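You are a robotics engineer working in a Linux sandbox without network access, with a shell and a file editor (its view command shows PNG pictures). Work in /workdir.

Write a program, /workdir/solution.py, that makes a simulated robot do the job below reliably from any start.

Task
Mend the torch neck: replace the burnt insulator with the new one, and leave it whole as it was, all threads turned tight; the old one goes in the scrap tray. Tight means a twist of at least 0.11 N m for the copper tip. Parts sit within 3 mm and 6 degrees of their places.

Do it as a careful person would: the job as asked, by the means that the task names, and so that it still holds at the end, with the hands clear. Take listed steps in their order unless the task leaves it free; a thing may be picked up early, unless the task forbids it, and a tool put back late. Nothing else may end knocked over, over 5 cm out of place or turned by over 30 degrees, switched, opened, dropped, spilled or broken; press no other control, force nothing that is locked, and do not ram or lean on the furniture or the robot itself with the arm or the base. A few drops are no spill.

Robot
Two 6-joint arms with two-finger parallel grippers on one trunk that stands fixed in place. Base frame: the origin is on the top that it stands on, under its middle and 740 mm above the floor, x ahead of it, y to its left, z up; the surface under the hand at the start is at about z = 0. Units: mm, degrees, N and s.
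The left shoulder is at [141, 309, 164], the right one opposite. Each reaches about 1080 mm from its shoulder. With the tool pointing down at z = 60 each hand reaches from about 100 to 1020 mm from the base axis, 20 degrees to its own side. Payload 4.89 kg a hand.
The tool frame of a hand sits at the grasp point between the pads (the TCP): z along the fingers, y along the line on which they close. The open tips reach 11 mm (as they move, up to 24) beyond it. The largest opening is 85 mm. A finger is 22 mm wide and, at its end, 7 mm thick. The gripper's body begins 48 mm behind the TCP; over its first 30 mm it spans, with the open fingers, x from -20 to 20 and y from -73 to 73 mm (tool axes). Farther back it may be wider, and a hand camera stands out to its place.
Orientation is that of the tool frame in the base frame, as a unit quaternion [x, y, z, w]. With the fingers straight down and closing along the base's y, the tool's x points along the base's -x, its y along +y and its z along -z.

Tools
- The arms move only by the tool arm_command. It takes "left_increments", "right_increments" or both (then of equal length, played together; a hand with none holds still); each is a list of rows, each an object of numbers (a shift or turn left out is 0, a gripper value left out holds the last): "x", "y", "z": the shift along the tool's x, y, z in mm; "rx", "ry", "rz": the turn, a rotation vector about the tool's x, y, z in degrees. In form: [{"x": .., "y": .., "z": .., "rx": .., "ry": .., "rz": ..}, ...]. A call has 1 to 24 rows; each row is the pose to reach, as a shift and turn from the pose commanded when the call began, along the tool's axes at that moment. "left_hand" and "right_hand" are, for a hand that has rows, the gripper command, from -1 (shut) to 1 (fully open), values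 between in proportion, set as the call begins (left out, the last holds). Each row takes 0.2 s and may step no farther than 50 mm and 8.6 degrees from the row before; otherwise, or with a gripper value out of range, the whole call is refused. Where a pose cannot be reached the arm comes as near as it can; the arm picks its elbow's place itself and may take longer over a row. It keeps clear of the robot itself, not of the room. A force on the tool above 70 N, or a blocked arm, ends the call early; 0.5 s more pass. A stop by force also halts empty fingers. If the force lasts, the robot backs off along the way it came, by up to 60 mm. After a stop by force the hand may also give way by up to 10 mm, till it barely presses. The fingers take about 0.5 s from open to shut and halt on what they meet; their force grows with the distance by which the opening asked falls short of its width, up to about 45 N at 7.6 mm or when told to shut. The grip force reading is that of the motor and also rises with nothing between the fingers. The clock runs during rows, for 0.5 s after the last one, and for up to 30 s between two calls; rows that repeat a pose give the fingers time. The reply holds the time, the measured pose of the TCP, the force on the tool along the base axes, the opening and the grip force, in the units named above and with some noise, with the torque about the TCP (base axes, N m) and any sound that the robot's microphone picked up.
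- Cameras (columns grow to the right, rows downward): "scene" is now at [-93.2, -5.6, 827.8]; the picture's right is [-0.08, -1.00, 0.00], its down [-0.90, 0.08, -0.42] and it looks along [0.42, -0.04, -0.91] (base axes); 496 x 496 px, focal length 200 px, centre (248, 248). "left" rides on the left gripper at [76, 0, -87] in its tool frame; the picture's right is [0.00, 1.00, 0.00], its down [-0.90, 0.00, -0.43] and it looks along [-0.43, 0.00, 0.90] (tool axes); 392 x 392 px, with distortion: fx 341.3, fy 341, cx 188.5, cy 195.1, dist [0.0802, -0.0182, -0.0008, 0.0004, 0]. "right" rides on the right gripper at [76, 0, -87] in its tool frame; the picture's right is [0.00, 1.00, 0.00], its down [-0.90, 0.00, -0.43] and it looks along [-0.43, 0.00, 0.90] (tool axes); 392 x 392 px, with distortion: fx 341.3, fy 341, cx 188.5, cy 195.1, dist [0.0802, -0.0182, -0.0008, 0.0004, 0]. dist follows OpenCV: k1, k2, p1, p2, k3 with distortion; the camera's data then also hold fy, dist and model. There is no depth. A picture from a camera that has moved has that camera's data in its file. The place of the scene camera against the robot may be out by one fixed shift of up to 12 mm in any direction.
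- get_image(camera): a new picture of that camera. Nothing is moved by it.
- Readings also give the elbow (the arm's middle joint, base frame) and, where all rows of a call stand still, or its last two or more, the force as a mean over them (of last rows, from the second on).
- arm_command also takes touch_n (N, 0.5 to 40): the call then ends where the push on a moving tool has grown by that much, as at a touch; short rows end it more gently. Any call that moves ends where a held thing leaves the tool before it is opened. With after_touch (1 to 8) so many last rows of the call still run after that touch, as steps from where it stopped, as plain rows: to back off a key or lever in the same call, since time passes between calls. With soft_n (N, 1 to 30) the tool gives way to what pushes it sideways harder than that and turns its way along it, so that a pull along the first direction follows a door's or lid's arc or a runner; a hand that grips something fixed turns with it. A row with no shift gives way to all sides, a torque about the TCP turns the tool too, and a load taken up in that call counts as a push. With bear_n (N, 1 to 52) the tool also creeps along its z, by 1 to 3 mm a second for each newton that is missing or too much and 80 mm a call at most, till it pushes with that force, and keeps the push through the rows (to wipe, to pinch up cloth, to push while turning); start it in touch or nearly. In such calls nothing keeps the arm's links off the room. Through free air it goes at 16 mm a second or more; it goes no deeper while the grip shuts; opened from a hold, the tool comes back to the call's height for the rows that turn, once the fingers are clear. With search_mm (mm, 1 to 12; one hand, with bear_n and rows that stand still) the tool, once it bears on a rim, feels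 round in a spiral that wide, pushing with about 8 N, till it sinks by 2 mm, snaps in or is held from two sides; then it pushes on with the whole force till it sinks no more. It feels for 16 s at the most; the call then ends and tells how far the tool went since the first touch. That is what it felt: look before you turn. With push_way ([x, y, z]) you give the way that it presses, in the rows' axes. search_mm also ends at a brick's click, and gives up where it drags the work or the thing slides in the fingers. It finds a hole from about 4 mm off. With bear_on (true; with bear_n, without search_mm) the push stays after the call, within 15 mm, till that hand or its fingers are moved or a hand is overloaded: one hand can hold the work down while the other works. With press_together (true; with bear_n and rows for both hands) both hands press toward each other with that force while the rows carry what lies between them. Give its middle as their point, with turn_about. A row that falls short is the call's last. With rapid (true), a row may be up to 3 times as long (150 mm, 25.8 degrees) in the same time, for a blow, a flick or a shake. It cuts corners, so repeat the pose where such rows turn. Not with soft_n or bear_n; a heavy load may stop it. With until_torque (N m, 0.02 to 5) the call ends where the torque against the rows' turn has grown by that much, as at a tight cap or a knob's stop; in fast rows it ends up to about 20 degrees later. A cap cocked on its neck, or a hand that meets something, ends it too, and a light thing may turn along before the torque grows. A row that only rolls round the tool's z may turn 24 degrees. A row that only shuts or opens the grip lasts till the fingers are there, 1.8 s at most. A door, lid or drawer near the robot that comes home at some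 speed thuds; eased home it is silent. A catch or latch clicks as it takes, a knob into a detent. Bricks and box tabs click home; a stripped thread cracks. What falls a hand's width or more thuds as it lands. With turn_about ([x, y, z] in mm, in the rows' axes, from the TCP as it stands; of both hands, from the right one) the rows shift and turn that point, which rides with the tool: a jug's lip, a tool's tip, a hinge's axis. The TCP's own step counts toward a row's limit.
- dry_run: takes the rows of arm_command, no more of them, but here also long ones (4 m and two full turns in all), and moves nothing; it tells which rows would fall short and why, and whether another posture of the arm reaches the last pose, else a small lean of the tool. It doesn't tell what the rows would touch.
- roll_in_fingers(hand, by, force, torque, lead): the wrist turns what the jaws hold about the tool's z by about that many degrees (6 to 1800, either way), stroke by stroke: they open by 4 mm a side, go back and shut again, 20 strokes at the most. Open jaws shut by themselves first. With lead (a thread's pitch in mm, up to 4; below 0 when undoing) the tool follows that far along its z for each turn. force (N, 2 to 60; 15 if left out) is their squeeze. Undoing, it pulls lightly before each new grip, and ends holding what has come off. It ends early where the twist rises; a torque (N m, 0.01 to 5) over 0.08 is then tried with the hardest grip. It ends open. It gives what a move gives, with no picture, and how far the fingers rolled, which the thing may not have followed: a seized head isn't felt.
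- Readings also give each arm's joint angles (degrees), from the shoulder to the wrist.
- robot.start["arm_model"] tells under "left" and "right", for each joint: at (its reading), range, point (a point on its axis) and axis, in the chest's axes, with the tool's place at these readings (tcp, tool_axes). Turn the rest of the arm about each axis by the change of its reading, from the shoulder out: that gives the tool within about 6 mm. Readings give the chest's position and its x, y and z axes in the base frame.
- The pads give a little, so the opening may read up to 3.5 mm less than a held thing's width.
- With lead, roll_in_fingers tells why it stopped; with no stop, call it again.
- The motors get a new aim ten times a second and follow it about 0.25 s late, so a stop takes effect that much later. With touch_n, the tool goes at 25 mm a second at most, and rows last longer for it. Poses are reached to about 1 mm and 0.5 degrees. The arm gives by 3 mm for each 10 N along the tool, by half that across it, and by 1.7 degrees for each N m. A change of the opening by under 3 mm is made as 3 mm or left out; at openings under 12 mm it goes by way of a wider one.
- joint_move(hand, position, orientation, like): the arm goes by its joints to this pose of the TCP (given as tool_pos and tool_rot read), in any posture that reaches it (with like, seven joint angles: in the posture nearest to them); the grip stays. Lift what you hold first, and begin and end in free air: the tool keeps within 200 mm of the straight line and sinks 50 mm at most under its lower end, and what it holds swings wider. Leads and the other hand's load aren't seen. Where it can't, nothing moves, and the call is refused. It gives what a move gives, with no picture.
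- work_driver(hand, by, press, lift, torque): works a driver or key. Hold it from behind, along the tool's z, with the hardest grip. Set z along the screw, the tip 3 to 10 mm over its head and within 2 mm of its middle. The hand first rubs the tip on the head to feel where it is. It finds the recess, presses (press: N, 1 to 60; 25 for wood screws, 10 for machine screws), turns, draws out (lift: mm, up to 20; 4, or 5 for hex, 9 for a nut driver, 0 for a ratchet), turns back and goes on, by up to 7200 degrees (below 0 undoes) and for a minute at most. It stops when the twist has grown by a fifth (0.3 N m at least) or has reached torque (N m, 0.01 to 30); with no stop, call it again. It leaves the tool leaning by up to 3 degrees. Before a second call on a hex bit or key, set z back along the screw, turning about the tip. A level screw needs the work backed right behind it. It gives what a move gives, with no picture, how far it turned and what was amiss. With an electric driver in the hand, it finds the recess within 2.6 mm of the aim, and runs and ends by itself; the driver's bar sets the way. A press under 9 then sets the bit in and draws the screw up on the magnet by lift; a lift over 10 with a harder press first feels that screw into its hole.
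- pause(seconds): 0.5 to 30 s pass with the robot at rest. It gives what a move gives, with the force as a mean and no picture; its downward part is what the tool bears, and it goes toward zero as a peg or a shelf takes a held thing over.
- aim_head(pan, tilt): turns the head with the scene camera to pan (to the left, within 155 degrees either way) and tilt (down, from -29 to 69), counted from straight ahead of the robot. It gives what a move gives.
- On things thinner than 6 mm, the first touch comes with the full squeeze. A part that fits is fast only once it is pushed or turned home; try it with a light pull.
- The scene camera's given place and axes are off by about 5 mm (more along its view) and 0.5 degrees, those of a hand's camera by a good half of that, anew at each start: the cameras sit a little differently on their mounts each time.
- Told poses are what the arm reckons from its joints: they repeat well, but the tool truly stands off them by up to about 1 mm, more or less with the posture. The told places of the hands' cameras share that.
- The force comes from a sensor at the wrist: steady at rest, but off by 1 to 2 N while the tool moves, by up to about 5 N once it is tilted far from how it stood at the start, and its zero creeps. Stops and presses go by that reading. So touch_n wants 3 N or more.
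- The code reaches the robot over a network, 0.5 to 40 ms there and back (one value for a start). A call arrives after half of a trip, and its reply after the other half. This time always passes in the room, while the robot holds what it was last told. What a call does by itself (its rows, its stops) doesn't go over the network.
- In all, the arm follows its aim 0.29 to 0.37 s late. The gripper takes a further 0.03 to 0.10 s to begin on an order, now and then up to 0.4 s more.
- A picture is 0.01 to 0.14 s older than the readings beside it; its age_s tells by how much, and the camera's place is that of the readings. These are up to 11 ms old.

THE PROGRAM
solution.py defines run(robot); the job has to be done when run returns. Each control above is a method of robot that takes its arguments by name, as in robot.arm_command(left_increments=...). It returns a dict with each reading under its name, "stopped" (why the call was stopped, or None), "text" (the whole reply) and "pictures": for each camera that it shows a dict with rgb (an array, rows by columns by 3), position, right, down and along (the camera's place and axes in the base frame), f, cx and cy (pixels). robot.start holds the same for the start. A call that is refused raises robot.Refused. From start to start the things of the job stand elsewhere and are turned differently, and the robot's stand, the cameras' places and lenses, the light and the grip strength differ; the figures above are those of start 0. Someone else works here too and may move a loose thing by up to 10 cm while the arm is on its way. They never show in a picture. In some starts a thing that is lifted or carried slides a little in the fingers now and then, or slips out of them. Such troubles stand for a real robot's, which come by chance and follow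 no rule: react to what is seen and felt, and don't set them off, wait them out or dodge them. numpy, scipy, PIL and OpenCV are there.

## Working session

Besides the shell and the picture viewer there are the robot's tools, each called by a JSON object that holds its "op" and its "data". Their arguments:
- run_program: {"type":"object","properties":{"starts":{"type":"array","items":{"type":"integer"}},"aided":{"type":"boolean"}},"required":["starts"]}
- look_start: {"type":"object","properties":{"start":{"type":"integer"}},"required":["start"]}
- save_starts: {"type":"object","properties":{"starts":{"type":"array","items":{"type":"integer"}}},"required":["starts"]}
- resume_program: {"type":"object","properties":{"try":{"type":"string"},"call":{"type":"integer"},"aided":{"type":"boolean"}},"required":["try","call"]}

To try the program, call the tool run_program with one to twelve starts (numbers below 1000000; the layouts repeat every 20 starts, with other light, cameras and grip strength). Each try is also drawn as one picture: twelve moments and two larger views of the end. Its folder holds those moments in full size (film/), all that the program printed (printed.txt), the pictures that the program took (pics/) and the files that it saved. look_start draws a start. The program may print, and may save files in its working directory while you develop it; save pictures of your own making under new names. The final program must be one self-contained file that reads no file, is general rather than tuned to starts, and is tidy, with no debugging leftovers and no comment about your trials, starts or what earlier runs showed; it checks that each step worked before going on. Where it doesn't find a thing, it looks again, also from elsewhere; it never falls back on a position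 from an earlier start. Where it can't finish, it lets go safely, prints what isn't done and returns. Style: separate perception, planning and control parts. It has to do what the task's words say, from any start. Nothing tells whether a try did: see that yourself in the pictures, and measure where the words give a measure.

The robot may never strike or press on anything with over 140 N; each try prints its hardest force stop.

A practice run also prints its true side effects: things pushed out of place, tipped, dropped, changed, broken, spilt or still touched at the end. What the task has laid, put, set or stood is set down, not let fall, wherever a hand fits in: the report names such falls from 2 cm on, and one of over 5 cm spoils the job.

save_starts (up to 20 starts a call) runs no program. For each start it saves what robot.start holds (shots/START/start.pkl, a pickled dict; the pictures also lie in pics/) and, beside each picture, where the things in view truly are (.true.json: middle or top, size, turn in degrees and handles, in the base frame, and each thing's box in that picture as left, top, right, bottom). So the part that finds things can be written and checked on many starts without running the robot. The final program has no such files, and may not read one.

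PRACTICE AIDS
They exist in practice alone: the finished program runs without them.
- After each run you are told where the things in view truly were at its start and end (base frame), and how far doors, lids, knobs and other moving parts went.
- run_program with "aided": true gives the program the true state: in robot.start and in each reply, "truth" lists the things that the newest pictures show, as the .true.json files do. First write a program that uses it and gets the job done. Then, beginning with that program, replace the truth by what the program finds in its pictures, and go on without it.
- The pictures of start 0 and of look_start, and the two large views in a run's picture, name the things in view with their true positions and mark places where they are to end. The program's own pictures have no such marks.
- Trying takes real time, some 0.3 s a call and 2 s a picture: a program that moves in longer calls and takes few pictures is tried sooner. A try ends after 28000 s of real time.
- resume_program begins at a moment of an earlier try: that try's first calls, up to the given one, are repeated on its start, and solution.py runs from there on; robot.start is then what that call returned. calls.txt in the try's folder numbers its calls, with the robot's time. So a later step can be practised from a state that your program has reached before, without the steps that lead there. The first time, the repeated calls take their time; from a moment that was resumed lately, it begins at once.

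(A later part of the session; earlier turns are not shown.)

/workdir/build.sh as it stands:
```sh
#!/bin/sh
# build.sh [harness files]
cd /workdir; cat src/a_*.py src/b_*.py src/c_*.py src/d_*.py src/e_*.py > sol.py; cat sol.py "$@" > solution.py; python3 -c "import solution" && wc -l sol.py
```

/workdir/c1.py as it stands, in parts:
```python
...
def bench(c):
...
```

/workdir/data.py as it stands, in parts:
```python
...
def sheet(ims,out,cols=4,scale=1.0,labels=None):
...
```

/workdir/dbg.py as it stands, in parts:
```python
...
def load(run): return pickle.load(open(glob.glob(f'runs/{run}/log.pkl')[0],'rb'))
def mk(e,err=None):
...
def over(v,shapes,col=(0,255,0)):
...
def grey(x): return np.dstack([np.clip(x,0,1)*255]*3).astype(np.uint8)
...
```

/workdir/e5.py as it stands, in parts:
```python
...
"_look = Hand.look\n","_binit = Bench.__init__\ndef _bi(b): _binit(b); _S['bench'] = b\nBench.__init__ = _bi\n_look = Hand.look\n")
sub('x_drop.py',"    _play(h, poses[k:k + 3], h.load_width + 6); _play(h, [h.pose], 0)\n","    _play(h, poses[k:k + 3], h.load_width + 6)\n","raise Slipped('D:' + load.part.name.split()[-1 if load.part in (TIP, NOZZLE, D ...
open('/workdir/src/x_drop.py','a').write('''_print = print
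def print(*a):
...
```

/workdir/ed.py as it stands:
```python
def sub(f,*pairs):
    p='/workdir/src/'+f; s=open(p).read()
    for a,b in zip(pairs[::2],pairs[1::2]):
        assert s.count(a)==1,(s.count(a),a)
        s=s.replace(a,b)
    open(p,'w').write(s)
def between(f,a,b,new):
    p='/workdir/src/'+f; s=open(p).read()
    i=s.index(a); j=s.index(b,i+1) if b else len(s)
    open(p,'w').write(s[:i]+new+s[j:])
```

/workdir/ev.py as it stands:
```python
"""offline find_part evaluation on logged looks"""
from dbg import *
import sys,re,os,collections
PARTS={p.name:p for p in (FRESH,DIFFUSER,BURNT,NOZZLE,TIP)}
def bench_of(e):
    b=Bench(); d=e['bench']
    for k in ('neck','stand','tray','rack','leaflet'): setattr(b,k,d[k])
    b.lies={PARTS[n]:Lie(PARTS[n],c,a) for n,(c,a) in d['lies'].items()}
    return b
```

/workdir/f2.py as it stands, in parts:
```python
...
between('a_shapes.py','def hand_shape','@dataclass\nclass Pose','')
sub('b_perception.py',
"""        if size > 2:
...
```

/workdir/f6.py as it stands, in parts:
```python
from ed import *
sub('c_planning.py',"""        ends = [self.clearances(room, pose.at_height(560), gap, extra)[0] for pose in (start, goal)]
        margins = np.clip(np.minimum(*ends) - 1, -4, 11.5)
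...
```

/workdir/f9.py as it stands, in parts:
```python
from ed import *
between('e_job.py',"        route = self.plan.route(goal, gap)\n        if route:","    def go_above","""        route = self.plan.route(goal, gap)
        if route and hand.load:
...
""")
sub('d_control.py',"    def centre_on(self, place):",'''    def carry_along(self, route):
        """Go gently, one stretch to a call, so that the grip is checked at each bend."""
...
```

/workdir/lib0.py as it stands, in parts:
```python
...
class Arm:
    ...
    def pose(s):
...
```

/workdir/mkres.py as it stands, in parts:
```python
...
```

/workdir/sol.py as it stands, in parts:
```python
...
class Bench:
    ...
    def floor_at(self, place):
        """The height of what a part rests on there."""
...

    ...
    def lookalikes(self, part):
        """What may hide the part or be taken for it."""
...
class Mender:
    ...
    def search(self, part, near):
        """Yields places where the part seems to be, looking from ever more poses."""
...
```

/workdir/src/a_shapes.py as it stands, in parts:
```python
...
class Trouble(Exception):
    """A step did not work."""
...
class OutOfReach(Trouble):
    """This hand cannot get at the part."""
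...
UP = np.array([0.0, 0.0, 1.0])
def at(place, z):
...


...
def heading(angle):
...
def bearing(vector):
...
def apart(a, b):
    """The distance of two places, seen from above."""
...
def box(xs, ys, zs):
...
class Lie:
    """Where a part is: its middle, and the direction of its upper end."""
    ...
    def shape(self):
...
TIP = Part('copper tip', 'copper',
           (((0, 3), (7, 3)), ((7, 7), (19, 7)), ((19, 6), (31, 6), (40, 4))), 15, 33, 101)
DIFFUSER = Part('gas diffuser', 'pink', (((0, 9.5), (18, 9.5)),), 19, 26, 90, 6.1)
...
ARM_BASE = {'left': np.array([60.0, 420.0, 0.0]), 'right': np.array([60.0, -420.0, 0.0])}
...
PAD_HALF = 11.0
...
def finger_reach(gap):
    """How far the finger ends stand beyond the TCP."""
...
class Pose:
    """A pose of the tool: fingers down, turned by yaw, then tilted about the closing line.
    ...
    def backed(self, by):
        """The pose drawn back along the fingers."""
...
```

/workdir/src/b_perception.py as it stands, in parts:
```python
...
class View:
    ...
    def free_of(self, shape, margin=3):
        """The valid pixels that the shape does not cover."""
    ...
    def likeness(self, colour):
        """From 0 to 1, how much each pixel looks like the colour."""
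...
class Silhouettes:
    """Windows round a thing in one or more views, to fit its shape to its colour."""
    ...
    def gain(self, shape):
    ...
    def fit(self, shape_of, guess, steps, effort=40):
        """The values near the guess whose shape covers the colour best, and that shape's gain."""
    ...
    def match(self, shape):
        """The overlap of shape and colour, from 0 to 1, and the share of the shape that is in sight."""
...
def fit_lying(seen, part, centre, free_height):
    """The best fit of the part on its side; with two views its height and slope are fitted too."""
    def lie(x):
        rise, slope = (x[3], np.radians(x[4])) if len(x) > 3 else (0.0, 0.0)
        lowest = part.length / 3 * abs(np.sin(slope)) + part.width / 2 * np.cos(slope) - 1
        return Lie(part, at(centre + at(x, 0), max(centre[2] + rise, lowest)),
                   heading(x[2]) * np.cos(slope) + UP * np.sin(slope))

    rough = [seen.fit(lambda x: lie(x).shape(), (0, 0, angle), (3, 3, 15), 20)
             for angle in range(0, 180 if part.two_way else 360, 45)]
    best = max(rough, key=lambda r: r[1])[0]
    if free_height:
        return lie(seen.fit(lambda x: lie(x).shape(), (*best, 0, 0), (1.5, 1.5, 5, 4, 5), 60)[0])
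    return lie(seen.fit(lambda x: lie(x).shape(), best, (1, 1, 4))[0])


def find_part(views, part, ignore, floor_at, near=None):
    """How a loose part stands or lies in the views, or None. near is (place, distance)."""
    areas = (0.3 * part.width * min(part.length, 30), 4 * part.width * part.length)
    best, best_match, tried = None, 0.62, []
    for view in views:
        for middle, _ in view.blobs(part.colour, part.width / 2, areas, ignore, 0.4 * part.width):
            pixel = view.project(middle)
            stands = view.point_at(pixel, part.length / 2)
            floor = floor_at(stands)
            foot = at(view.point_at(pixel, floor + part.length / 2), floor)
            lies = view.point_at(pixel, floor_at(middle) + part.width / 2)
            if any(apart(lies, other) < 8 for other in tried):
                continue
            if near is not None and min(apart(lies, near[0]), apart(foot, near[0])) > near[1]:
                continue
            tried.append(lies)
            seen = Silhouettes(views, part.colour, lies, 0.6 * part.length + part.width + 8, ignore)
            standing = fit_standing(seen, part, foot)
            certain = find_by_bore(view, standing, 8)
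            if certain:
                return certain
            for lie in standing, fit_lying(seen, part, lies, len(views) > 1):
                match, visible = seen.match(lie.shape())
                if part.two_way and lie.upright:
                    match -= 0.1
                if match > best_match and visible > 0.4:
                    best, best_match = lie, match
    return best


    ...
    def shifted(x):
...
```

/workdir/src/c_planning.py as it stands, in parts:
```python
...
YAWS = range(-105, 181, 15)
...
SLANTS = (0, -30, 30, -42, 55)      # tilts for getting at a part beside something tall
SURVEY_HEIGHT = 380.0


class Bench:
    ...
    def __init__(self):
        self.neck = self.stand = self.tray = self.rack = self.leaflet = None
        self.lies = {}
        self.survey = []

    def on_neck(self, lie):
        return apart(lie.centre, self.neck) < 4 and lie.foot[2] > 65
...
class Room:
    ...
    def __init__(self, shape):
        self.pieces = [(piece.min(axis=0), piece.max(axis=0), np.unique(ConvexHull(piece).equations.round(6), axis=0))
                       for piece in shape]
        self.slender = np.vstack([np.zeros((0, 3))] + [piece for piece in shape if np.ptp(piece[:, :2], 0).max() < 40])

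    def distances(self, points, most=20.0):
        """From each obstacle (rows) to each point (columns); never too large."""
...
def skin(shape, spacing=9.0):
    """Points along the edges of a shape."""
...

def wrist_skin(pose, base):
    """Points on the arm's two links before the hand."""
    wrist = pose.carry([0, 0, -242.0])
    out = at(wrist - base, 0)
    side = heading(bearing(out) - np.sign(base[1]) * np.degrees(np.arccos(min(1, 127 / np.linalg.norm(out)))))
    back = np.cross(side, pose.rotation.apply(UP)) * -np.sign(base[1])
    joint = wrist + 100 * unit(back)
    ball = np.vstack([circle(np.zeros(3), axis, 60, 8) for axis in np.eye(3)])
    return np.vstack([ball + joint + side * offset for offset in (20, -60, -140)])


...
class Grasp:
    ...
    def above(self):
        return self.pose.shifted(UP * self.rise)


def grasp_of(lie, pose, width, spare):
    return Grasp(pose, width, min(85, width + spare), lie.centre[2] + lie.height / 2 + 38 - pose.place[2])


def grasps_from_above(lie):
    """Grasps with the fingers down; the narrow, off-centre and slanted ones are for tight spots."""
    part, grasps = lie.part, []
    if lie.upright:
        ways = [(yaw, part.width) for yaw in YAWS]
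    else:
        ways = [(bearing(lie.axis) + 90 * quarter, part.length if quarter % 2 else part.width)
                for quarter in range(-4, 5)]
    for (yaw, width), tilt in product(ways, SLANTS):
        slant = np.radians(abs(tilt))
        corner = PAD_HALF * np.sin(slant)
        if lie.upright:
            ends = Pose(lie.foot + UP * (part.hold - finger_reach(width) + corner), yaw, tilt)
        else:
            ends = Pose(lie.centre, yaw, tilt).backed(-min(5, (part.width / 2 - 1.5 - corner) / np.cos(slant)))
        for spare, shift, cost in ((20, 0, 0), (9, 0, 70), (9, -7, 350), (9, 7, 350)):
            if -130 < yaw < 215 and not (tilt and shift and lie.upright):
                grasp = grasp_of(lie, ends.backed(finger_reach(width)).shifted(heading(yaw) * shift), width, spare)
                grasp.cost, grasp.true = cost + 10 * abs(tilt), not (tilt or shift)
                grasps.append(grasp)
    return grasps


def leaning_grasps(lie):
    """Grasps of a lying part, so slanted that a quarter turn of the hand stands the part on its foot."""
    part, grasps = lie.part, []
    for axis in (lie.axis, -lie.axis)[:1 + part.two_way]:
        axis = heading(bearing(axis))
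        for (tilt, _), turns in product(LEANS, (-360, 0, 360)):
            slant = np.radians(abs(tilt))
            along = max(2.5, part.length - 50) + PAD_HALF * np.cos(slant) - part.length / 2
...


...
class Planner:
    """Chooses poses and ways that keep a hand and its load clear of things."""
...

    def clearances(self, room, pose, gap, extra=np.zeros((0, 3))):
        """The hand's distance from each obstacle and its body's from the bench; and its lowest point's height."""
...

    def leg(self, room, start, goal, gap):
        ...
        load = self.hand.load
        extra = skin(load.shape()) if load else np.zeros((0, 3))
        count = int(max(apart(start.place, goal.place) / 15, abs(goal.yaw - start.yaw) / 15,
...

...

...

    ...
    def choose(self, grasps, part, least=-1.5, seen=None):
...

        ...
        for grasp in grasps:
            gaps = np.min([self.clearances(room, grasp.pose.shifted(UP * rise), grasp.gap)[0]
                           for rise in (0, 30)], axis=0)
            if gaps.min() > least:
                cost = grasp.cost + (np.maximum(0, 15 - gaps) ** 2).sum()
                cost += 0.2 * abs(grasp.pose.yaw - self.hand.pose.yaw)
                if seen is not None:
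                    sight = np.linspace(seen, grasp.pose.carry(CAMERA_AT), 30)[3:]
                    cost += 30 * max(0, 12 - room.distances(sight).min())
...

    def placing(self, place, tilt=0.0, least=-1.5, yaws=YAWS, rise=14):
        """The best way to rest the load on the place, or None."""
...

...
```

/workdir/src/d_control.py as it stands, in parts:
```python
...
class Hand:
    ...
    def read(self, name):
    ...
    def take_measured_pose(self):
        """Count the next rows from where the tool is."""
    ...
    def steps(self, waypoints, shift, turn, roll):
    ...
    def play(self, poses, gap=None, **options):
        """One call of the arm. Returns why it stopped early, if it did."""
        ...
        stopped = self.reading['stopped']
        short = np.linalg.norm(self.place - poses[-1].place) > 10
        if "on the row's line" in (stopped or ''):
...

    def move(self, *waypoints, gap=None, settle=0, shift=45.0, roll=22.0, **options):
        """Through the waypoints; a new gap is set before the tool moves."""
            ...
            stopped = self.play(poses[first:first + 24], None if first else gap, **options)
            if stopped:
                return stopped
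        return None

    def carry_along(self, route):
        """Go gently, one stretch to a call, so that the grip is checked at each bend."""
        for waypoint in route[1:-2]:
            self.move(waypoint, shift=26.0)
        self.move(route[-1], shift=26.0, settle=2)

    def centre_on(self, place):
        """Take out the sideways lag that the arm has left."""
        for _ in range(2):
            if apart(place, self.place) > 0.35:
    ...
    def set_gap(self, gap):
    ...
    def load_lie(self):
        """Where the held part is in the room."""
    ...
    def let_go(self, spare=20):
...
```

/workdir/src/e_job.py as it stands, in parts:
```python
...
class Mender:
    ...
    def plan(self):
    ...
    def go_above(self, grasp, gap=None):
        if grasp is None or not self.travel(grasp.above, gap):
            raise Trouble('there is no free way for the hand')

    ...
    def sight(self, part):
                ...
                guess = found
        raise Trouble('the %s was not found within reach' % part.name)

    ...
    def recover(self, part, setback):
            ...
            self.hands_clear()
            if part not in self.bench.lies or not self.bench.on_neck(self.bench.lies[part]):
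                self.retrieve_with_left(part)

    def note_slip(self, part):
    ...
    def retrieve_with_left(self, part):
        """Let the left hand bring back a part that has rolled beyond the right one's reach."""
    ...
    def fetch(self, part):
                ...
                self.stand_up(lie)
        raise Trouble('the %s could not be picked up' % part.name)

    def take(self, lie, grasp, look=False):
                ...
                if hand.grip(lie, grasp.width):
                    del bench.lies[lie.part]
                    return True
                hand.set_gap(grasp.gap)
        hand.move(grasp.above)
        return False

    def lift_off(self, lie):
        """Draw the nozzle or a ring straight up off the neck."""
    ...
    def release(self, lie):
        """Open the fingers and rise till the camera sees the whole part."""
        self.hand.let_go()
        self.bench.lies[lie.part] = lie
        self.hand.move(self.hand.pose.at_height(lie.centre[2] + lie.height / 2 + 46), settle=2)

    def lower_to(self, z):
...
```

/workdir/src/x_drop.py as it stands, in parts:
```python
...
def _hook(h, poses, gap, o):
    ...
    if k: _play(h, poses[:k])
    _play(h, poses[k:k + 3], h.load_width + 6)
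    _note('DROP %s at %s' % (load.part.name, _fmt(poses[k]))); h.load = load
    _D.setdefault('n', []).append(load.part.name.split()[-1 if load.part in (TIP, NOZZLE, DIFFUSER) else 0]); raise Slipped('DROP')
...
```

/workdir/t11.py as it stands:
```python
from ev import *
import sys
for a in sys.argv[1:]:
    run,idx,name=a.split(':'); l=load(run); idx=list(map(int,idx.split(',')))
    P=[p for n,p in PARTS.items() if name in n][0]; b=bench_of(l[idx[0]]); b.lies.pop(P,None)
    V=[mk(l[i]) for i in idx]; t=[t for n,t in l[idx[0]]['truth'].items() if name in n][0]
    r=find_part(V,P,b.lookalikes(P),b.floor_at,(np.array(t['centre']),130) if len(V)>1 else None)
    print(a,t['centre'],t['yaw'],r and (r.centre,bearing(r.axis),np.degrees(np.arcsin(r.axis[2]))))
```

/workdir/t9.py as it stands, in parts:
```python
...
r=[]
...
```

```bash
cd /workdir && python3 - <<'E'
from ed import *
between('b_perception.py',"    best = max(rough, key=lambda r: r[1])[0]\n    if free_height","\n\ndef find_part",'''    flat, flat_gain = seen.fit(lambda x: lie(x).shape(), max(rough, key=lambda r: r[1])[0], (1, 1, 4))
    if free_height:
        free, free_gain = seen.fit(lambda x: lie(x).shape(), (*flat, 0, 0), (1.5, 1.5, 5, 4, 5), 60)
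        if free_gain > 1.05 * flat_gain:
            return lie(free)
    return lie(flat)
''')
sub('c_planning.py','''    def placing(self, place''','''    def way_out(self):
        """The shortest level shift after which the load can rise past what hangs over it."""
        room, hand = self.bench.room(), self.hand
        points = skin(hand.load_lie().shape(), 5.0)
        rising = np.vstack([points + UP * z for z in (3, 13, 23)])
        least = min(0, self.clearances(room, hand.pose, hand.gap)[0].min())
        shifts = (heading(angle) * length for length in range(0, 50, 7) for angle in range(0, 360, 30))
        return next((shift for shift in shifts if room.distances(rising + shift).min() > 0.5
                     and self.clearances(room, hand.pose.shifted(shift), hand.gap)[0].min() >= least), 0 * UP)

    def placing(self, place''')
sub('e_job.py','''                    del bench.lies[lie.part]
                    return True
''','''                    del bench.lies[lie.part]
                    if not lie.upright:
                        hand.move(hand.pose.shifted(self.plan.way_out() + UP * 1.5), shift=10.0)
                    return True
''',
'''            raise Trouble('there is no free way for the hand')''','''            raise OutOfReach('there is no free way for the hand')''',
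'''raise Trouble('the %s was not found within reach' % part.name)''','''raise OutOfReach('the %s was not found within reach' % part.name)''',
'''raise Trouble('the %s could not be picked up' % part.name)''','''raise OutOfReach('the %s could not be picked up' % part.name)''',
'''            if part not in self.bench.lies or not self.bench.on_neck(self.bench.lies[part]):
                self.retrieve_with_left(part)
''','''            lie = self.bench.lies.get(part)
            if isinstance(setback, OutOfReach) and not (lie and self.bench.on_neck(lie)):
                self.retrieve_with_left(part)
''',
'''                hand.let_go()
        if not self.travel''','''                hand.let_go()
        if hand.read('gripper_force') > 10:
            hand.set_gap(hand.gap + 10)
        if not self.travel''')
sub('d_control.py',"poses[-1].place) > 10","poses[-1].place) > 25",
'''            if stopped:
                return stopped
        return None

''','''            if stopped:
                return stopped
        if settle and self.has_drifted():
            self.take_measured_pose()
            self.play(self.steps(poses[-1:], 10.0, 8.0, 8.0) + poses[-1:])
        return None

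    def has_drifted(self):
        """Whether the tool rests in free air, but not where the rows add up to."""
        turned = np.degrees((self.commanded.inv() * self.rotation).magnitude())
        return np.linalg.norm(self.read('force')) < 4 and (turned > 1.5 or apart(self.place, self.pose.place) > 5)

''')
sub('x_drop.py','''    _play(h, poses[k:k + 3], h.load_width + 6)
''','''    _play(h, poses[k:k + 2], h.load_width + 6); _play(h, [h.pose], 0)
''')
E
./build.sh; python3 t11.py 042_start10:30,31:tip 042_start10:32,33:tip 042_start20:30,31:diffuser; cat t9.py | head -30
```

```text
1656 sol.py
042_start10:30,31:tip [406.0, 10.0, 7.0] -51.0 (array([406.41,   8.94,   7.5 ]), -139.07633497122944, np.float64(0.0))
042_start10:32,33:tip [406.0, 10.0, 7.0] -51.0 (array([406.63,   9.09,   7.5 ]), -139.64363029333137, np.float64(0.0))
042_start20:30,31:diffuser [252.0, 136.0, 9.0] -125.0 (array([253.05, 137.21,  17.98]), -24.153790124488793, np.float64(10.569273098387777))
from ev import *
l=load('034_start25'); b=bench_of(l[15])
class H: base=ARM_BASE['right']; load=None; pose=Pose(np.array([716,-212,144.]),-45,-30); gap=85
pl=Planner(b,H); lie=Lie(NOZZLE,np.array([770.4,-266.2,13.4]),heading(52)); room=b.room(NOZZLE); print(b.stand)
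r=[]
for g in grasps_from_above(lie):
    gaps=np.min([pl.clearances(room,g.pose.shifted(UP*z),g.gap)[0] for z in (0,30)],axis=0); r.append((round(gaps.min(),1),int(gaps.argmin()),len(gaps),g.pose.yaw,g.pose.tilt,g.gap,g.cost))
for x in sorted(r)[::-1][:10]: print(x)
```

```bash
cd /workdir && cat > t12.py <<'E'
from ev import *
l=load('042_start20'); ims=[]
for i in (30,31):
    v=mk(l[i]); b=bench_of(l[i]); ims+= [over(v,[b.lookalikes(DIFFUSER), Lie(DIFFUSER,np.array([252,136,9.5]),heading(145)).shape()]), grey(v.likeness('pink')*(0.4+0.6*v.free_of(b.lookalikes(DIFFUSER))))]
sheet(ims,'my/a.png',4,1,['']*4)
E
python3 t12.py
```

```text
(no output)
```

View /workdir/my/a.png

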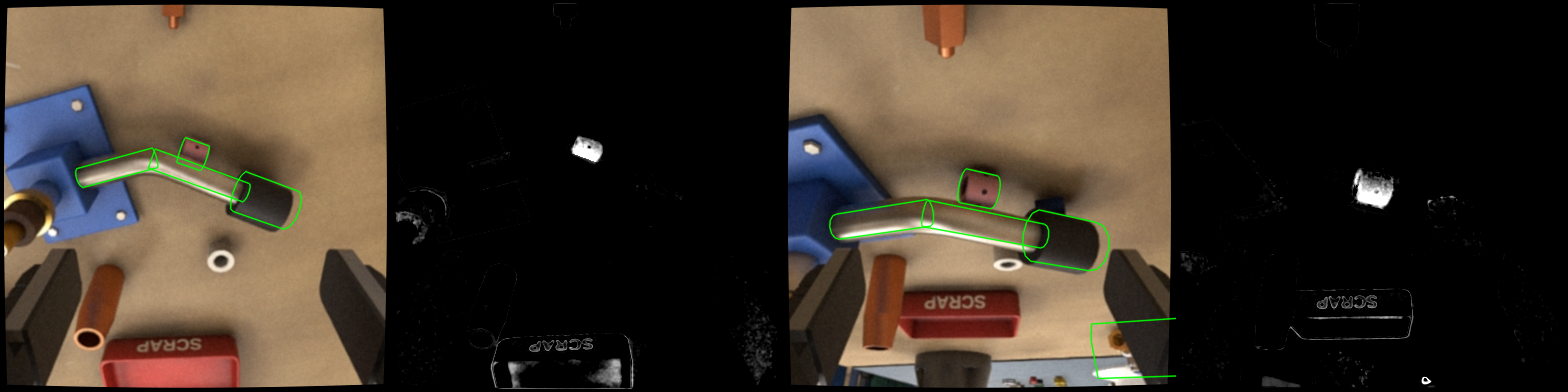

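```bash
cd /workdir && cat > t12.py <<'E'
from ev import *
l=load('042_start20'); V=[mk(l[i]) for i in (30,31)]; b=bench_of(l[30]); ig=b.lookalikes(DIFFUSER)
seen=Silhouettes(V,'pink',np.array([252,136,9.5]),38,ig); ims=[]
A=Lie(DIFFUSER,np.array([252.4,136.4,9.5]),heading(145)); B=Lie(DIFFUSER,np.array([253.05,137.2,18]),heading(-24)*0.983+UP*0.18)
for x in A,B: print(seen.gain(x.shape()),seen.match(x.shape()))
print(b.floor_at(A.centre))
for v in V: ims+=[cv2.resize(over(v,[A.shape(),B.shape()])[110:230,130:250],(392,392))]
for w in seen.windows: ims+=[cv2.resize(grey(w[5]/2+.5),(392,392))]
sheet(ims,'my/a.png',4,1,['']*4)
E
python3 t12.py
```

```text
1594.885009765625 (np.float32(0.69241196), np.float64(0.8415527773834978))
2085.5927734375 (np.float32(0.8038857), np.float64(0.6305110535640246))
0.0
```

View /workdir/my/a.png

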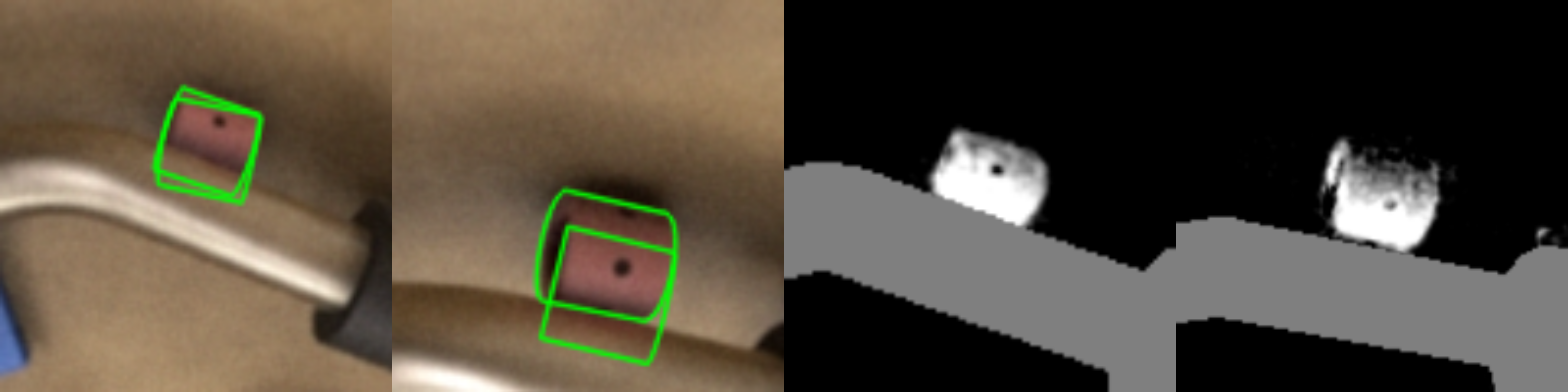

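```bash
cd /workdir && python3 - <<'E'
from ed import *
between('b_perception.py',"def fit_lying","\n\ndef find_part",'''def fit_lying(seen, part, centre, may_slope):
    """The best fit of the part on its side; with two views it may also lie aslant on something."""
    floor = centre[2] - part.width / 2

    def lie(x, y, turn, rise=0.0, slope=0.0):
        level, up = np.cos(np.radians(slope)), np.sin(np.radians(slope))
        under = max(r * level + (part.length / 2 - h) * up for h, r in chain(*part.outline))
        z = np.clip(floor + rise, 0, floor + 2) + under
        return Lie(part, at(centre + [x, y, 0], z), heading(turn) * level + UP * up)

    def shape(values):
        return lie(*values).shape()

    rough = [seen.fit(shape, (0, 0, turn), (3, 3, 15), 20) for turn in range(0, 180 if part.two_way else 360, 45)]
    flat, flat_gain = seen.fit(shape, max(rough, key=lambda r: r[1])[0], (1, 1, 4))
    if may_slope:
        sloped, gain = seen.fit(shape, (*flat, 0, 0), (1.5, 1.5, 5, -4, 5), 60)
        if gain > 1.05 * flat_gain:
            return lie(*sloped)
    return lie(*flat)
''')
E
./build.sh; python3 t11.py 042_start10:30,31:tip 042_start10:32,33:tip 042_start20:30,31:diffuser; cat > t13.py <<'E'
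"""all logged two-view fits, again"""
from ev import *
import glob
rows=[]
for f in sorted(glob.glob('runs/0[234]*/trace.txt')):
    run=f.split('/')[1]; L=open(f).read().split('\n'); l=None
    for i,x in enumerate(L):
        m=re.search(r'find_part\(([a-z ]+),\(\[(.*?)\],130',x)
        if not m: continue
        prev=[re.search(r'look #(\d+)',y) for y in L[max(0,i-4):i] if 'stops so far' not in y and 'find_by' not in y][-2:]
        if not all(prev): continue
        idx=[int(p.group(1)) for p in prev]; l=l or load(run); P=PARTS[m.group(1)]
        if 'bench' not in l[idx[0]] or len(rows) and rows[-1][0]==run and sum(r[0]==run for r in rows)>5: continue
        t=l[idx[1]]['truth'].get(P.name) or l[idx[0]]['truth'].get(P.name)
        g=np.array(m.group(2).split(),float)
        if not t or apart(t['centre'],g)>60: continue
        b=bench_of(l[idx[0]]); b.lies.pop(P,None)
        r=find_part([mk(l[k]) for k in idx],P,b.lookalikes(P),b.floor_at,(g,130))
        e=r and r.centre-t['centre']; sl=r and np.degrees(np.arcsin(abs(r.axis[2])))
        rows.append((run,))
        if r is None or np.abs(e).max()>2.2 or abs(sl-abs(90-t['tilt']))>7: print(run,idx,P.name,t['centre'],t['tilt'],e,sl and round(sl))
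print(len(rows))
E
time python3 t13.py
```

```text
1660 sol.py
042_start10:30,31:tip [406.0, 10.0, 7.0] -51.0 (array([406.18,   8.97,   7.  ]), -138.94249034986436, np.float64(0.0))
042_start10:32,33:tip [406.0, 10.0, 7.0] -51.0 (array([406.83,   9.23,   7.  ]), -139.76051046972267, np.float64(0.0))
042_start20:30,31:diffuser [252.0, 136.0, 9.0] -125.0 (array([252.19, 133.34,   9.5 ]), 163.5208168911862, np.float64(0.0))
027_start21 [22, 23] copper nozzle [221.0, 62.0, 151.0] 45 None None
029_start25 [21, 22] copper nozzle [770.0, -266.0, 14.0] 90 [ 0.06 -2.64  0.  ] 0.0
034_start25 [19, 20] copper nozzle [770.0, -266.0, 14.0] 90 [-0.31 -2.98  0.  ] 0.0
042_start10 [38, 39] copper tip [416.0, 30.0, 7.0] 90 [ 2.92 -1.83  0.  ] 0.0
042_start20 [30, 31] gas diffuser [252.0, 136.0, 9.0] 90 [ 0.19 -2.66  0.5 ] 0.0
042_start20 [49, 50] gas diffuser [252.0, 136.0, 9.0] 90 [1.11 0.75 4.6 ] 16
042_start20 [51, 52] gas diffuser [252.0, 136.0, 9.0] 90 [ 0.48 -1.35  4.19] 12
042_start20 [55, 56] gas diffuser [252.0, 136.0, 9.0] 90 [-5.49  0.39  3.74] 30
53
real	0m15.999s
user	0m14.964s
sys	0m0.932s
```

```bash
cd /workdir && python3 mkres.py 042_start20:312.6 042_start10:366.5 && ./build.sh src/z_trace.py src/x_resume.py
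```

```text
042_start20 call 230 step 3 ['burnt insulator', 'new insulator', 'copper nozzle', 'copper tip']
042_start10 call 268 step 7 ['copper nozzle', 'burnt insulator', 'new insulator', 'gas diffuser']
1660 sol.py
```

{"op": "resume_program", "data": {"try": "042_start20", "call": 230, "aided": true}}

```text
start 20: the program ran to its end; ended at 1479 s after 897 calls; force stops 0; side effects: none; picture: runs/044_start20/film.png
truly, at the start (base frame, mm): new insulator middle [251.0, 43.0, 8.0], turned -107.0 degrees; copper nozzle middle [155.0, 145.0, 109.0], turned -90.0 degrees; neck scrap top [172.0, -90.0, 4.0], turned 168.0 degrees; leaflet middle [507.0, 315.0, 133.0], turned -92.0 degrees; scrap tray middle [172.0, -90.0, 14.0], turned 168.0 degrees
truly, at the end (base frame, mm): new insulator middle [251.0, 43.0, 8.0], turned -107.0 degrees; gas diffuser middle [252.0, 136.0, 9.0], turned -125.0 degrees; copper tip middle [266.0, 236.0, 8.0], turned 163.0 degrees; copper nozzle middle [150.0, 41.0, 35.0], turned -120.0 degrees; burnt insulator middle [155.0, 145.0, 82.0], turned -90.0 degrees; neck scrap top [172.0, -90.0, 4.0], turned 168.0 degrees; ball valve lever middle [376.0, -299.0, 48.0], turned to 0.0 degrees (shut 90.0, open 0.0); scrap tray middle [172.0, -90.0, 14.0], turned 168.0 degrees; ball valve middle [370.0, -285.0, 22.0], turned -65.0 degrees
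truly, parts that move: ball valve lever turns from 90 (shut) to 0 (open) degrees: 0 at the start, 0 to 0 on the way, 0 at the end
Trying again, since the gas diffuser could not be picked up.
The left hand gives up, since the gas diffuser was not found within reach.
Trying again, since the gas diffuser could not be picked up.
The left hand gives up, since the gas diffuser was not found within reach.
FAILED taking off the diffuser the gas diffuser could not be picked up
real 1251 sim 1479
```

{"op": "resume_program", "data": {"try": "042_start10", "call": 268, "aided": true}}

```text
start 10: the program ran to its end; ended at 601 s after 156 calls; force stops 4, the hardest at 102 N; side effects: none; picture: runs/045_start10/film.png
truly, at the start (base frame, mm): copper nozzle middle [305.0, 45.0, 109.0], turned -90.0 degrees; neck scrap top [376.0, -127.0, 4.0], turned 126.0 degrees; leaflet middle [582.0, 298.0, 133.0], turned -77.0 degrees; ball valve lever middle [526.0, -399.0, 48.0], turned to 0.0 degrees (shut 90.0, open 0.0); ball valve middle [520.0, -385.0, 22.0], turned -65.0 degrees; scrap tray middle [376.0, -127.0, 14.0], turned 126.0 degrees
truly, at the end (base frame, mm): new insulator middle [305.0, 45.0, 82.0], turned 158.0 degrees; gas diffuser middle [305.0, 45.0, 99.0], turned 88.0 degrees; copper tip middle [405.0, 19.0, 8.0], turned -46.0 degrees; copper nozzle middle [210.0, 70.0, 35.0], turned -150.0 degrees; burnt insulator middle [376.0, -130.0, 12.0], turned -90.0 degrees; neck scrap top [376.0, -127.0, 4.0], turned 126.0 degrees; scrap tray middle [376.0, -127.0, 14.0], turned 126.0 degrees
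truly, parts that move: ball valve lever turns from 90 (shut) to 0 (open) degrees: 0 at the start, 0 to 0 on the way, 0 at the end
Trying again, since the right arm was held up: stopped in row 4 (right hand): the force on the tool passed its limit at 82 N (the readings are from after the stop); the commanded pose is now the measured one.
Trying again, since the right arm was held up: stopped in row 5 (right hand): the force on the tool passed its limit at 102 N (the readings are from after the stop); the commanded pose is now the measured one.
FAILED screwing the tip in tight the right arm was held up: stopped in row 5 (right hand): the force on the tool passed its limit at 97 N (the readings are from after the stop); the commanded pose is now the measured one
real 243 sim 601
```

```bash
cd /workdir && grep -v "stops so far" runs/045_start10/trace.txt | sed 's/  */ /g; s/copper //; s/ insulator//' | cut -c1-160 | head -48; echo; sed 's/  */ /g; s/copper //; s/ insulator//' runs/044_start20/trace.txt | cut -c1-160 | head -40
```

```text
 366.5 bring(tip)
 366.5 sight(tip)
 371.9 look #0 <[406.1 101. 250. ] y0 t0>
 371.9 find_part(tip) -> <tip [406. 9.2 7. ] lying -138 slope 0> err [-0. -0.8 0. ] tilt 90 yaw -51.0
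 376.5 look #1 <[406. 9.2 157. ] y45 t0>
 380.0 look #2 <[384.7 -27.7 80.6] y60 t-30>
 380.0 find_part(tip,([406. 9.2 7. ],130)) -> <tip [406.2 9.4 7. ] lying -139 slope 0> err [ 0.2 -0.6 0. ] tilt 90 yaw -51.0
 380.0 sight -> <tip [406.2 9.4 7. ] lying -139 slope 0> 
 380.0 stand_up(<tip [406.2 9.4 7. ] lying -139 slope 0>)
 380.0 take(<tip [406.2 9.4 7. ] lying -139 slope 0>,G<[406.2 9.4 24.1] y131 t0> w40 g60)
 387.8 feel_down(24.12,5) -> False at [406. 9.9 24.3] F [0.4 0.3 1.2] Tz 0.02 gap 60.0 gf 0
 391.9 grip(<tip [406.2 9.4 7. ] lying -139 slope 0>,40) -> True at [411.7 14.7 26.5] F [19.2 17.4 -0.1] Tz 0.31 gap 40.0 gf 49
 393.3 TROUBLE the right arm was held up: stopped in row 4 (right hand): the force on the tool passed its limit at 82 N (the readings are from after the stop); 
 393.3 hands_clear()
 393.3 free_placing([399.4 16.1 27.7],0.00) -> G<[449.8 70.3 26.4] y120 t0> w40 g60 
 393.3 set_down(G<[449.8 70.3 26.4] y120 t0> w40 g60)
 394.8 TROUBLE the tip slipped
stopped in row 1 (right hand): the force on the tool changed by as much as was asked; the commanded pose now lies on the row's line, as far along as the tool go
 395.4 feel_down(10) -> True at [412.3 18.5 39.2] F [-0.6 -0.2 1. ] Tz -0.01 gap 30.0 gf 48
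 401.0 sight(tip)
 407.9 look #3 <[406. 9.2 250. ] y0 t0>
 407.9 find_part(tip) -> None 
 411.8 look #4 <[406. 9.2 250. ] y180 t0>
 411.8 find_part(tip) -> None 
 420.2 look #5 <[395.1 -20. 380. ] y0 t0>
 420.2 find_part(tip) -> None 
 423.6 look #6 <[185.1 -20. 380. ] y0 t0>
 423.6 find_part(tip) -> None 
 431.2 look #7 <[555.1 -20. 380. ] y180 t0>
 431.2 find_part(tip) -> None 
 438.9 look #8 <[395.1 250. 380. ] y0 t0>
 438.9 find_part(tip) -> <tip [414.6 20.1 7. ] lying -138 slope 0> err [ 0.6 -0.9 0. ] tilt 90 yaw -47.0
 445.3 look #9 <[414.6 95.1 136.9] y-90 t-30>
 451.4 look #10 <[361.5 -33. 136.9] y45 t-30>
 451.4 find_part(tip,([414.6 20.1 7. ],130)) -> <tip [414.4 20.6 7. ] lying -136 slope 0> err [ 0.4 -0.4 0. ] tilt 90 yaw -47.0 cpu 1.1
 451.4 sight -> <tip [414.4 20.6 7. ] lying -136 slope 0> 
 451.4 stand_up(<tip [414.4 20.6 7. ] lying -136 slope 0>)
 451.4 take(<tip [414.4 20.6 7. ] lying -136 slope 0>,G<[414.4 20.6 24.1] y-46 t0> w40 g60)
 460.3 feel_down(24.12,5) -> False at [414.7 21.2 24. ] F [0.5 0.3 0.5] Tz 0.03 gap 60.4 gf 0
 464.3 grip(<tip [414.4 20.6 7. ] lying -136 slope 0>,40) -> True at [414.2 21. 24.3] F [1.1 0.3 0.6] Tz 0.00 gap 40.0 gf 49
 466.1 TROUBLE the right arm was held up: stopped in row 5 (right hand): the force on the tool passed its limit at 102 N (the readings are from after the stop);
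 466.1 hands_clear()
 466.1 free_placing([414.7 24. 23.5],0.00) -> G<[449.8 70.3 24.3] y-60 t0> w40 g60 
 466.1 set_down(G<[449.8 70.3 24.3] y-60 t0> w40 g60)
 467.4 TROUBLE the tip slipped
 468.8 feel_down(10) -> True at [414.2 24.5 62.9] F [0.1 1.9 1.4] Tz 0.01 gap 0.0 gf 40
 474.2 sight(tip)
 478.9 look #11 <[414.6 20.1 250. ] y0 t0>

 312.6 bring(gas diffuser)
 312.6 sight(gas diffuser)
 317.8 look #0 <[314.8 159.6 250. ] y0 t0>
 317.8 find_part(gas diffuser) -> <diffuser [253.3 137.5 9. ] up> err [1.3 1.5 0. ] tilt 90 yaw -125.0
 326.4 look #1 <[253.3 137.5 64. ] y150 t0>
 326.4 find_part(gas diffuser,([253.3 137.5 9. ],130)) -> None 
 331.1 look #2 <[314.8 159.6 250. ] y180 t0>
 331.1 find_part(gas diffuser) -> <diffuser [250.3 136.2 9.5] lying 51 slope 0> err [-1.7 0.2 0.5] tilt 90 yaw -125.0
 341.9 look #3 <[250.3 136.2 159.5] y-105 t0>
 345.0 look #4 <[261.3 177.3 83.1] y-105 t-30>
 345.0 find_part(gas diffuser,([250.3 136.2 9.5],130)) -> <diffuser [252.8 134.2 11.3] lying -26 slope 14> err [ 0.8 -1.8 2.3] tilt 90 yaw -125.0
 345.0 sight -> <diffuser [252.8 134.2 11.3] lying -26 slope 14> 
 345.0 stand_up(<diffuser [252.8 134.2 11.3] lying -26 slope 14>)
 345.0 take(<diffuser [252.8 134.2 11.3] lying -26 slope 14>,G<[252.8 134.2 30.2] y154 t0> w19 g39)
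stopped in row 4 (right hand): the force on the tool changed by as much as was asked; the commanded pose now lies on the row's line, as far along as the tool go
 356.7 !! stopped in row 4 (right hand): the force on the tool changed by as much as was asked; the commanded pose now lies on the row's line, as far along as t
 356.7 feel_down(30.21,5) -> True at [253.1 134.6 54.1] F [ 0.1 -1.1 0.6] Tz 0.02 gap 39.3 gf 0
 358.4 take -> False 
 358.4 sight(gas diffuser)
 364.9 look #5 <[252.8 134.2 161.3] y-105 t0>
 368.0 look #6 <[263.8 175.3 85. ] y-105 t-30>
 368.0 find_part(gas diffuser,([252.8 134.2 11.3],130)) -> <diffuser [252.9 135.1 12.9] lying -24 slope 10> err [ 0.9 -0.9 3.9] tilt 90 yaw -125.0
 368.0 sight -> <diffuser [252.9 135.1 12.9] lying -24 slope 10> 
 368.0 stand_up(<diffuser [252.9 135.1 12.9] lying -24 slope 10>)
 368.0 take(<diffuser [252.9 135.1 12.9] lying -24 slope 10>,G<[252.9 135.1 31.7] y156 t0> w19 g39)
 379.6 feel_down(31.72,5) -> True at [252.6 135.3 55.4] F [ 0. -0.8 1.3] Tz 0.03 gap 39.3 gf 0
 381.4 take -> False 
 381.4 sight(gas diffuser)
 387.8 look #7 <[252.9 135.1 162.9] y-105 t0>
 391.0 look #8 <[263.9 176.1 86.5] y-105 t-30>
 391.0 find_part(gas diffuser,([252.9 135.1 12.9],130)) -> <diffuser [252.9 135.1 12.9] lying -24 slope 10> err [ 0.9 -0.9 3.9] tilt 90 yaw -125.0
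 391.0 sight -> <diffuser [252.9 135.1 12.9] lying -24 slope 10> 
 391.0 stand_up(<diffuser [252.9 135.1 12.9] lying -24 slope 10>)
 391.0 take(<diffuser [252.9 135.1 12.9] lying -24 slope 10>,G<[252.9 135.1 31.8] y156 t0> w19 g39)
 402.6 feel_down(31.79,5) -> True at [252.9 135.7 55.9] F [ 0. -1.2 1.1] Tz 0.02 gap 38.9 gf 0
 404.4 take -> False 
 404.4 sight(gas diffuser)
 410.9 look #9 <[252.9 135.1 162.9] y-105 t0>
 414.1 look #10 <[263.9 176.2 86.5] y-105 t-30>
 414.1 find_part(gas diffuser,([252.9 135.1 12.9],130)) -> <diffuser [252.6 134.1 11.2] lying 154 slope -13> err [ 0.6 -1.9 2.2] tilt 90 yaw -125.0
```

```bash
cd /workdir && python3 - <<'E'
from ed import *
between('c_planning.py',"def grasps_from_above","\n\ndef leaning_grasps",'''def grasps_from_above(lie):
    """Grasps with the fingers down; the narrow, off-centre and slanted ones are for tight spots."""
    part, grasps = lie.part, []
    if lie.upright:
        ways = [(yaw, part.width, ()) for yaw in YAWS]
    else:
        sizes = (part.width, part.length)
        ways = [(bearing(lie.axis) + 90 * quarter, sizes[quarter % 2], (sizes[1 - quarter % 2] / 2 + 2,))
                for quarter in range(-4, 5)]
    for (yaw, width, by_end), tilt in product(ways, SLANTS):
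        slant = np.radians(abs(tilt))
        corner = PAD_HALF * np.sin(slant)
        if lie.upright:
            ends = Pose(lie.foot + UP * (part.hold - finger_reach(width) + corner), yaw, tilt)
        else:
            ends = Pose(lie.centre, yaw, tilt).backed(-min(5, (part.width / 2 - 1.5 - corner) / np.cos(slant)))
        narrow = [(9, side * shift) for shift in (7, *by_end) for side in (-1, 1)]
        for spare, shift in [(20, 0), (9, 0), *narrow]:
            if -130 < yaw < 215 and not (tilt and shift and lie.upright):
                grasp = grasp_of(lie, ends.backed(finger_reach(width)).shifted(heading(yaw) * shift), width, spare)
                grasp.cost, grasp.true = 70 * (spare < 20) + 40 * abs(shift) + 10 * abs(tilt), not (tilt or shift)
                grasps.append(grasp)
    return grasps
''')
sub('c_planning.py','''def wrist_skin(''','''def between_jaws(gap):
    return box((-8, 8), np.linspace(-gap / 2, gap / 2, 9), np.linspace(-40, finger_reach(gap), 9))


def wrist_skin(''',
'''            gaps = np.min([self.clearances(room, grasp.pose.shifted(UP * rise), grasp.gap)[0]
                           for rise in (0, 30)], axis=0)
''','''            jaws = between_jaws(grasp.gap) if apart(grasp.pose.place, self.bench.neck) > 8 else NO_POINTS
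            gaps = np.min([self.clearances(room, grasp.pose.shifted(UP * rise), grasp.gap, jaws)[0]
                           for rise in (0, 15, 30)], axis=0)
''',
'''                cost += 0.2 * abs(grasp.pose.yaw - self.hand.pose.yaw)
''','''                cost += 0.2 * abs(grasp.pose.yaw - self.hand.pose.yaw)
                cost += 1000 * sum(map(grasp.is_like, self.bench.blocked))
''',
'''        return self.pose.shifted(UP * self.rise)
''','''        return self.pose.shifted(UP * self.rise)

    def is_like(self, other):
        turn = (self.pose.yaw - other.pose.yaw + 90) % 180 - 90
        return apart(self.pose.place, other.pose.place) < 4 and abs(turn) < 12 and self.gap == other.gap
''',
'''        self.survey = []
''','''        self.survey = []
        self.blocked = []   # grasps on the way to which the fingers met something
''',
"extra=np.zeros((0, 3))):","extra=NO_POINTS):",
"if load else np.zeros((0, 3))","if load else NO_POINTS",
"np.vstack([np.zeros((0, 3))] + [piece","np.vstack([NO_POINTS] + [piece",
"SURVEY_HEIGHT = 380.0\n","SURVEY_HEIGHT = 380.0\nNO_POINTS = np.zeros((0, 3))\n")
sub('e_job.py','''                hand.set_gap(grasp.gap)
        hand.move(grasp.above)
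''','''                hand.set_gap(grasp.gap)
        else:
            bench.blocked.append(grasp)
        hand.move(grasp.above)
''')
E
./build.sh src/z_trace.py src/x_resume.py; cat > t9.py <<'E'
from ev import *
import time
for run,i,lie in (('042_start10',30,Lie(TIP,np.array([406.2,9.4,7]),heading(-139))),('042_start20',30,Lie(DIFFUSER,np.array([252.5,135.5,9.5]),heading(148)))):
    l=load(run); b=bench_of(l[i])
    class H: base=ARM_BASE['right']; load=None; pose=Pose(np.array([316,-12,144.]),45,0); gap=85
    pl=Planner(b,H); room=b.room(lie.part); r=[]; t=time.time()
    for g in grasps_from_above(lie):
        gaps=np.min([pl.clearances(room,g.pose.shifted(UP*z),g.gap,between_jaws(g.gap))[0] for z in (0,15,30)],axis=0); r.append((round(gaps.min(),1),int(gaps.argmin()),round(g.pose.yaw),g.pose.tilt,g.gap,g.cost))
    print(len(r),time.time()-t)
    for x in sorted(r)[::-1][:8]: print(*x)
E
python3 t9.py
```

```text
1676 sol.py
90 1.033592700958252
6.3 9 41 0 24 950.0
4.7 14 41 -30 24 1250.0
-0.1 9 41 -42 24 770
-0.5 14 41 -42 24 1370.0
-3.7 9 41 -42 24 490
-4.2 9 41 -30 24 650
-4.5 9 131 0 49 450.0
-4.5 9 -49 0 49 450.0
120 1.1550650596618652
-0.0 9 58 30 27 830.0
-0.0 9 -122 -30 27 830.0
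-0.5 26 -122 -42 27 770
-0.8 26 -122 -42 27 950.0
-0.8 9 58 0 27 530.0
-1.4 9 -122 0 27 530.0
-1.7 26 58 55 27 620
-1.8 26 58 55 27 900
```

{"op": "resume_program", "data": {"try": "042_start10", "call": 268, "aided": true}}

```text
start 10: the program ran to its end; ended at 569 s after 135 calls; force stops 0; side effects: none; picture: runs/046_start10/film.png
truly, at the start (base frame, mm): copper nozzle middle [305.0, 45.0, 109.0], turned -90.0 degrees; neck scrap top [376.0, -127.0, 4.0], turned 126.0 degrees; leaflet middle [582.0, 298.0, 133.0], turned -77.0 degrees; ball valve lever middle [526.0, -399.0, 48.0], turned to 0.0 degrees (shut 90.0, open 0.0); ball valve middle [520.0, -385.0, 22.0], turned -65.0 degrees; scrap tray middle [376.0, -127.0, 14.0], turned 126.0 degrees
truly, at the end (base frame, mm): new insulator middle [305.0, 45.0, 82.0], turned 157.0 degrees; copper nozzle middle [210.0, 70.0, 35.0], turned -150.0 degrees; burnt insulator middle [376.0, -130.0, 12.0], turned -90.0 degrees; neck scrap top [376.0, -127.0, 4.0], turned 126.0 degrees; scrap tray middle [376.0, -127.0, 14.0], turned 126.0 degrees
truly, parts that move: ball valve lever turns from 90 (shut) to 0 (open) degrees: 0 at the start, 0 to 0 on the way, 0 at the end
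Trying again, since the copper tip slipped.
done screwing the tip in tight
real 238 sim 569
```

{"op": "resume_program", "data": {"try": "042_start20", "call": 230, "aided": true}}

```text
start 20: the program ran to its end; ended at 971 s after 570 calls; force stops 0; side effects: none; picture: runs/047_start20/film.png
truly, at the start (base frame, mm): new insulator middle [251.0, 43.0, 8.0], turned -107.0 degrees; copper nozzle middle [155.0, 145.0, 109.0], turned -90.0 degrees; neck scrap top [172.0, -90.0, 4.0], turned 168.0 degrees; leaflet middle [507.0, 315.0, 133.0], turned -92.0 degrees; scrap tray middle [172.0, -90.0, 14.0], turned 168.0 degrees
truly, at the end (base frame, mm): new insulator middle [251.0, 43.0, 8.0], turned -107.0 degrees; copper tip middle [266.0, 236.0, 8.0], turned 163.0 degrees; copper nozzle middle [150.0, 41.0, 35.0], turned -120.0 degrees; burnt insulator middle [155.0, 145.0, 82.0], turned -90.0 degrees; neck scrap top [172.0, -90.0, 4.0], turned 168.0 degrees; ball valve lever middle [376.0, -299.0, 48.0], turned to 0.0 degrees (shut 90.0, open 0.0); scrap tray middle [172.0, -90.0, 14.0], turned 168.0 degrees; ball valve middle [370.0, -285.0, 22.0], turned -65.0 degrees
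truly, parts that move: ball valve lever turns from 90 (shut) to 0 (open) degrees: 0 at the start, 0 to 0 on the way, 0 at the end
Trying again, since there is no free way for the hand.
The left hand gives up, since the gas diffuser was not found within reach.
Trying again, since there is no free way for the hand.
The left hand gives up, since the gas diffuser was not found within reach.
FAILED taking off the diffuser there is no free way for the hand
real 743 sim 971
```

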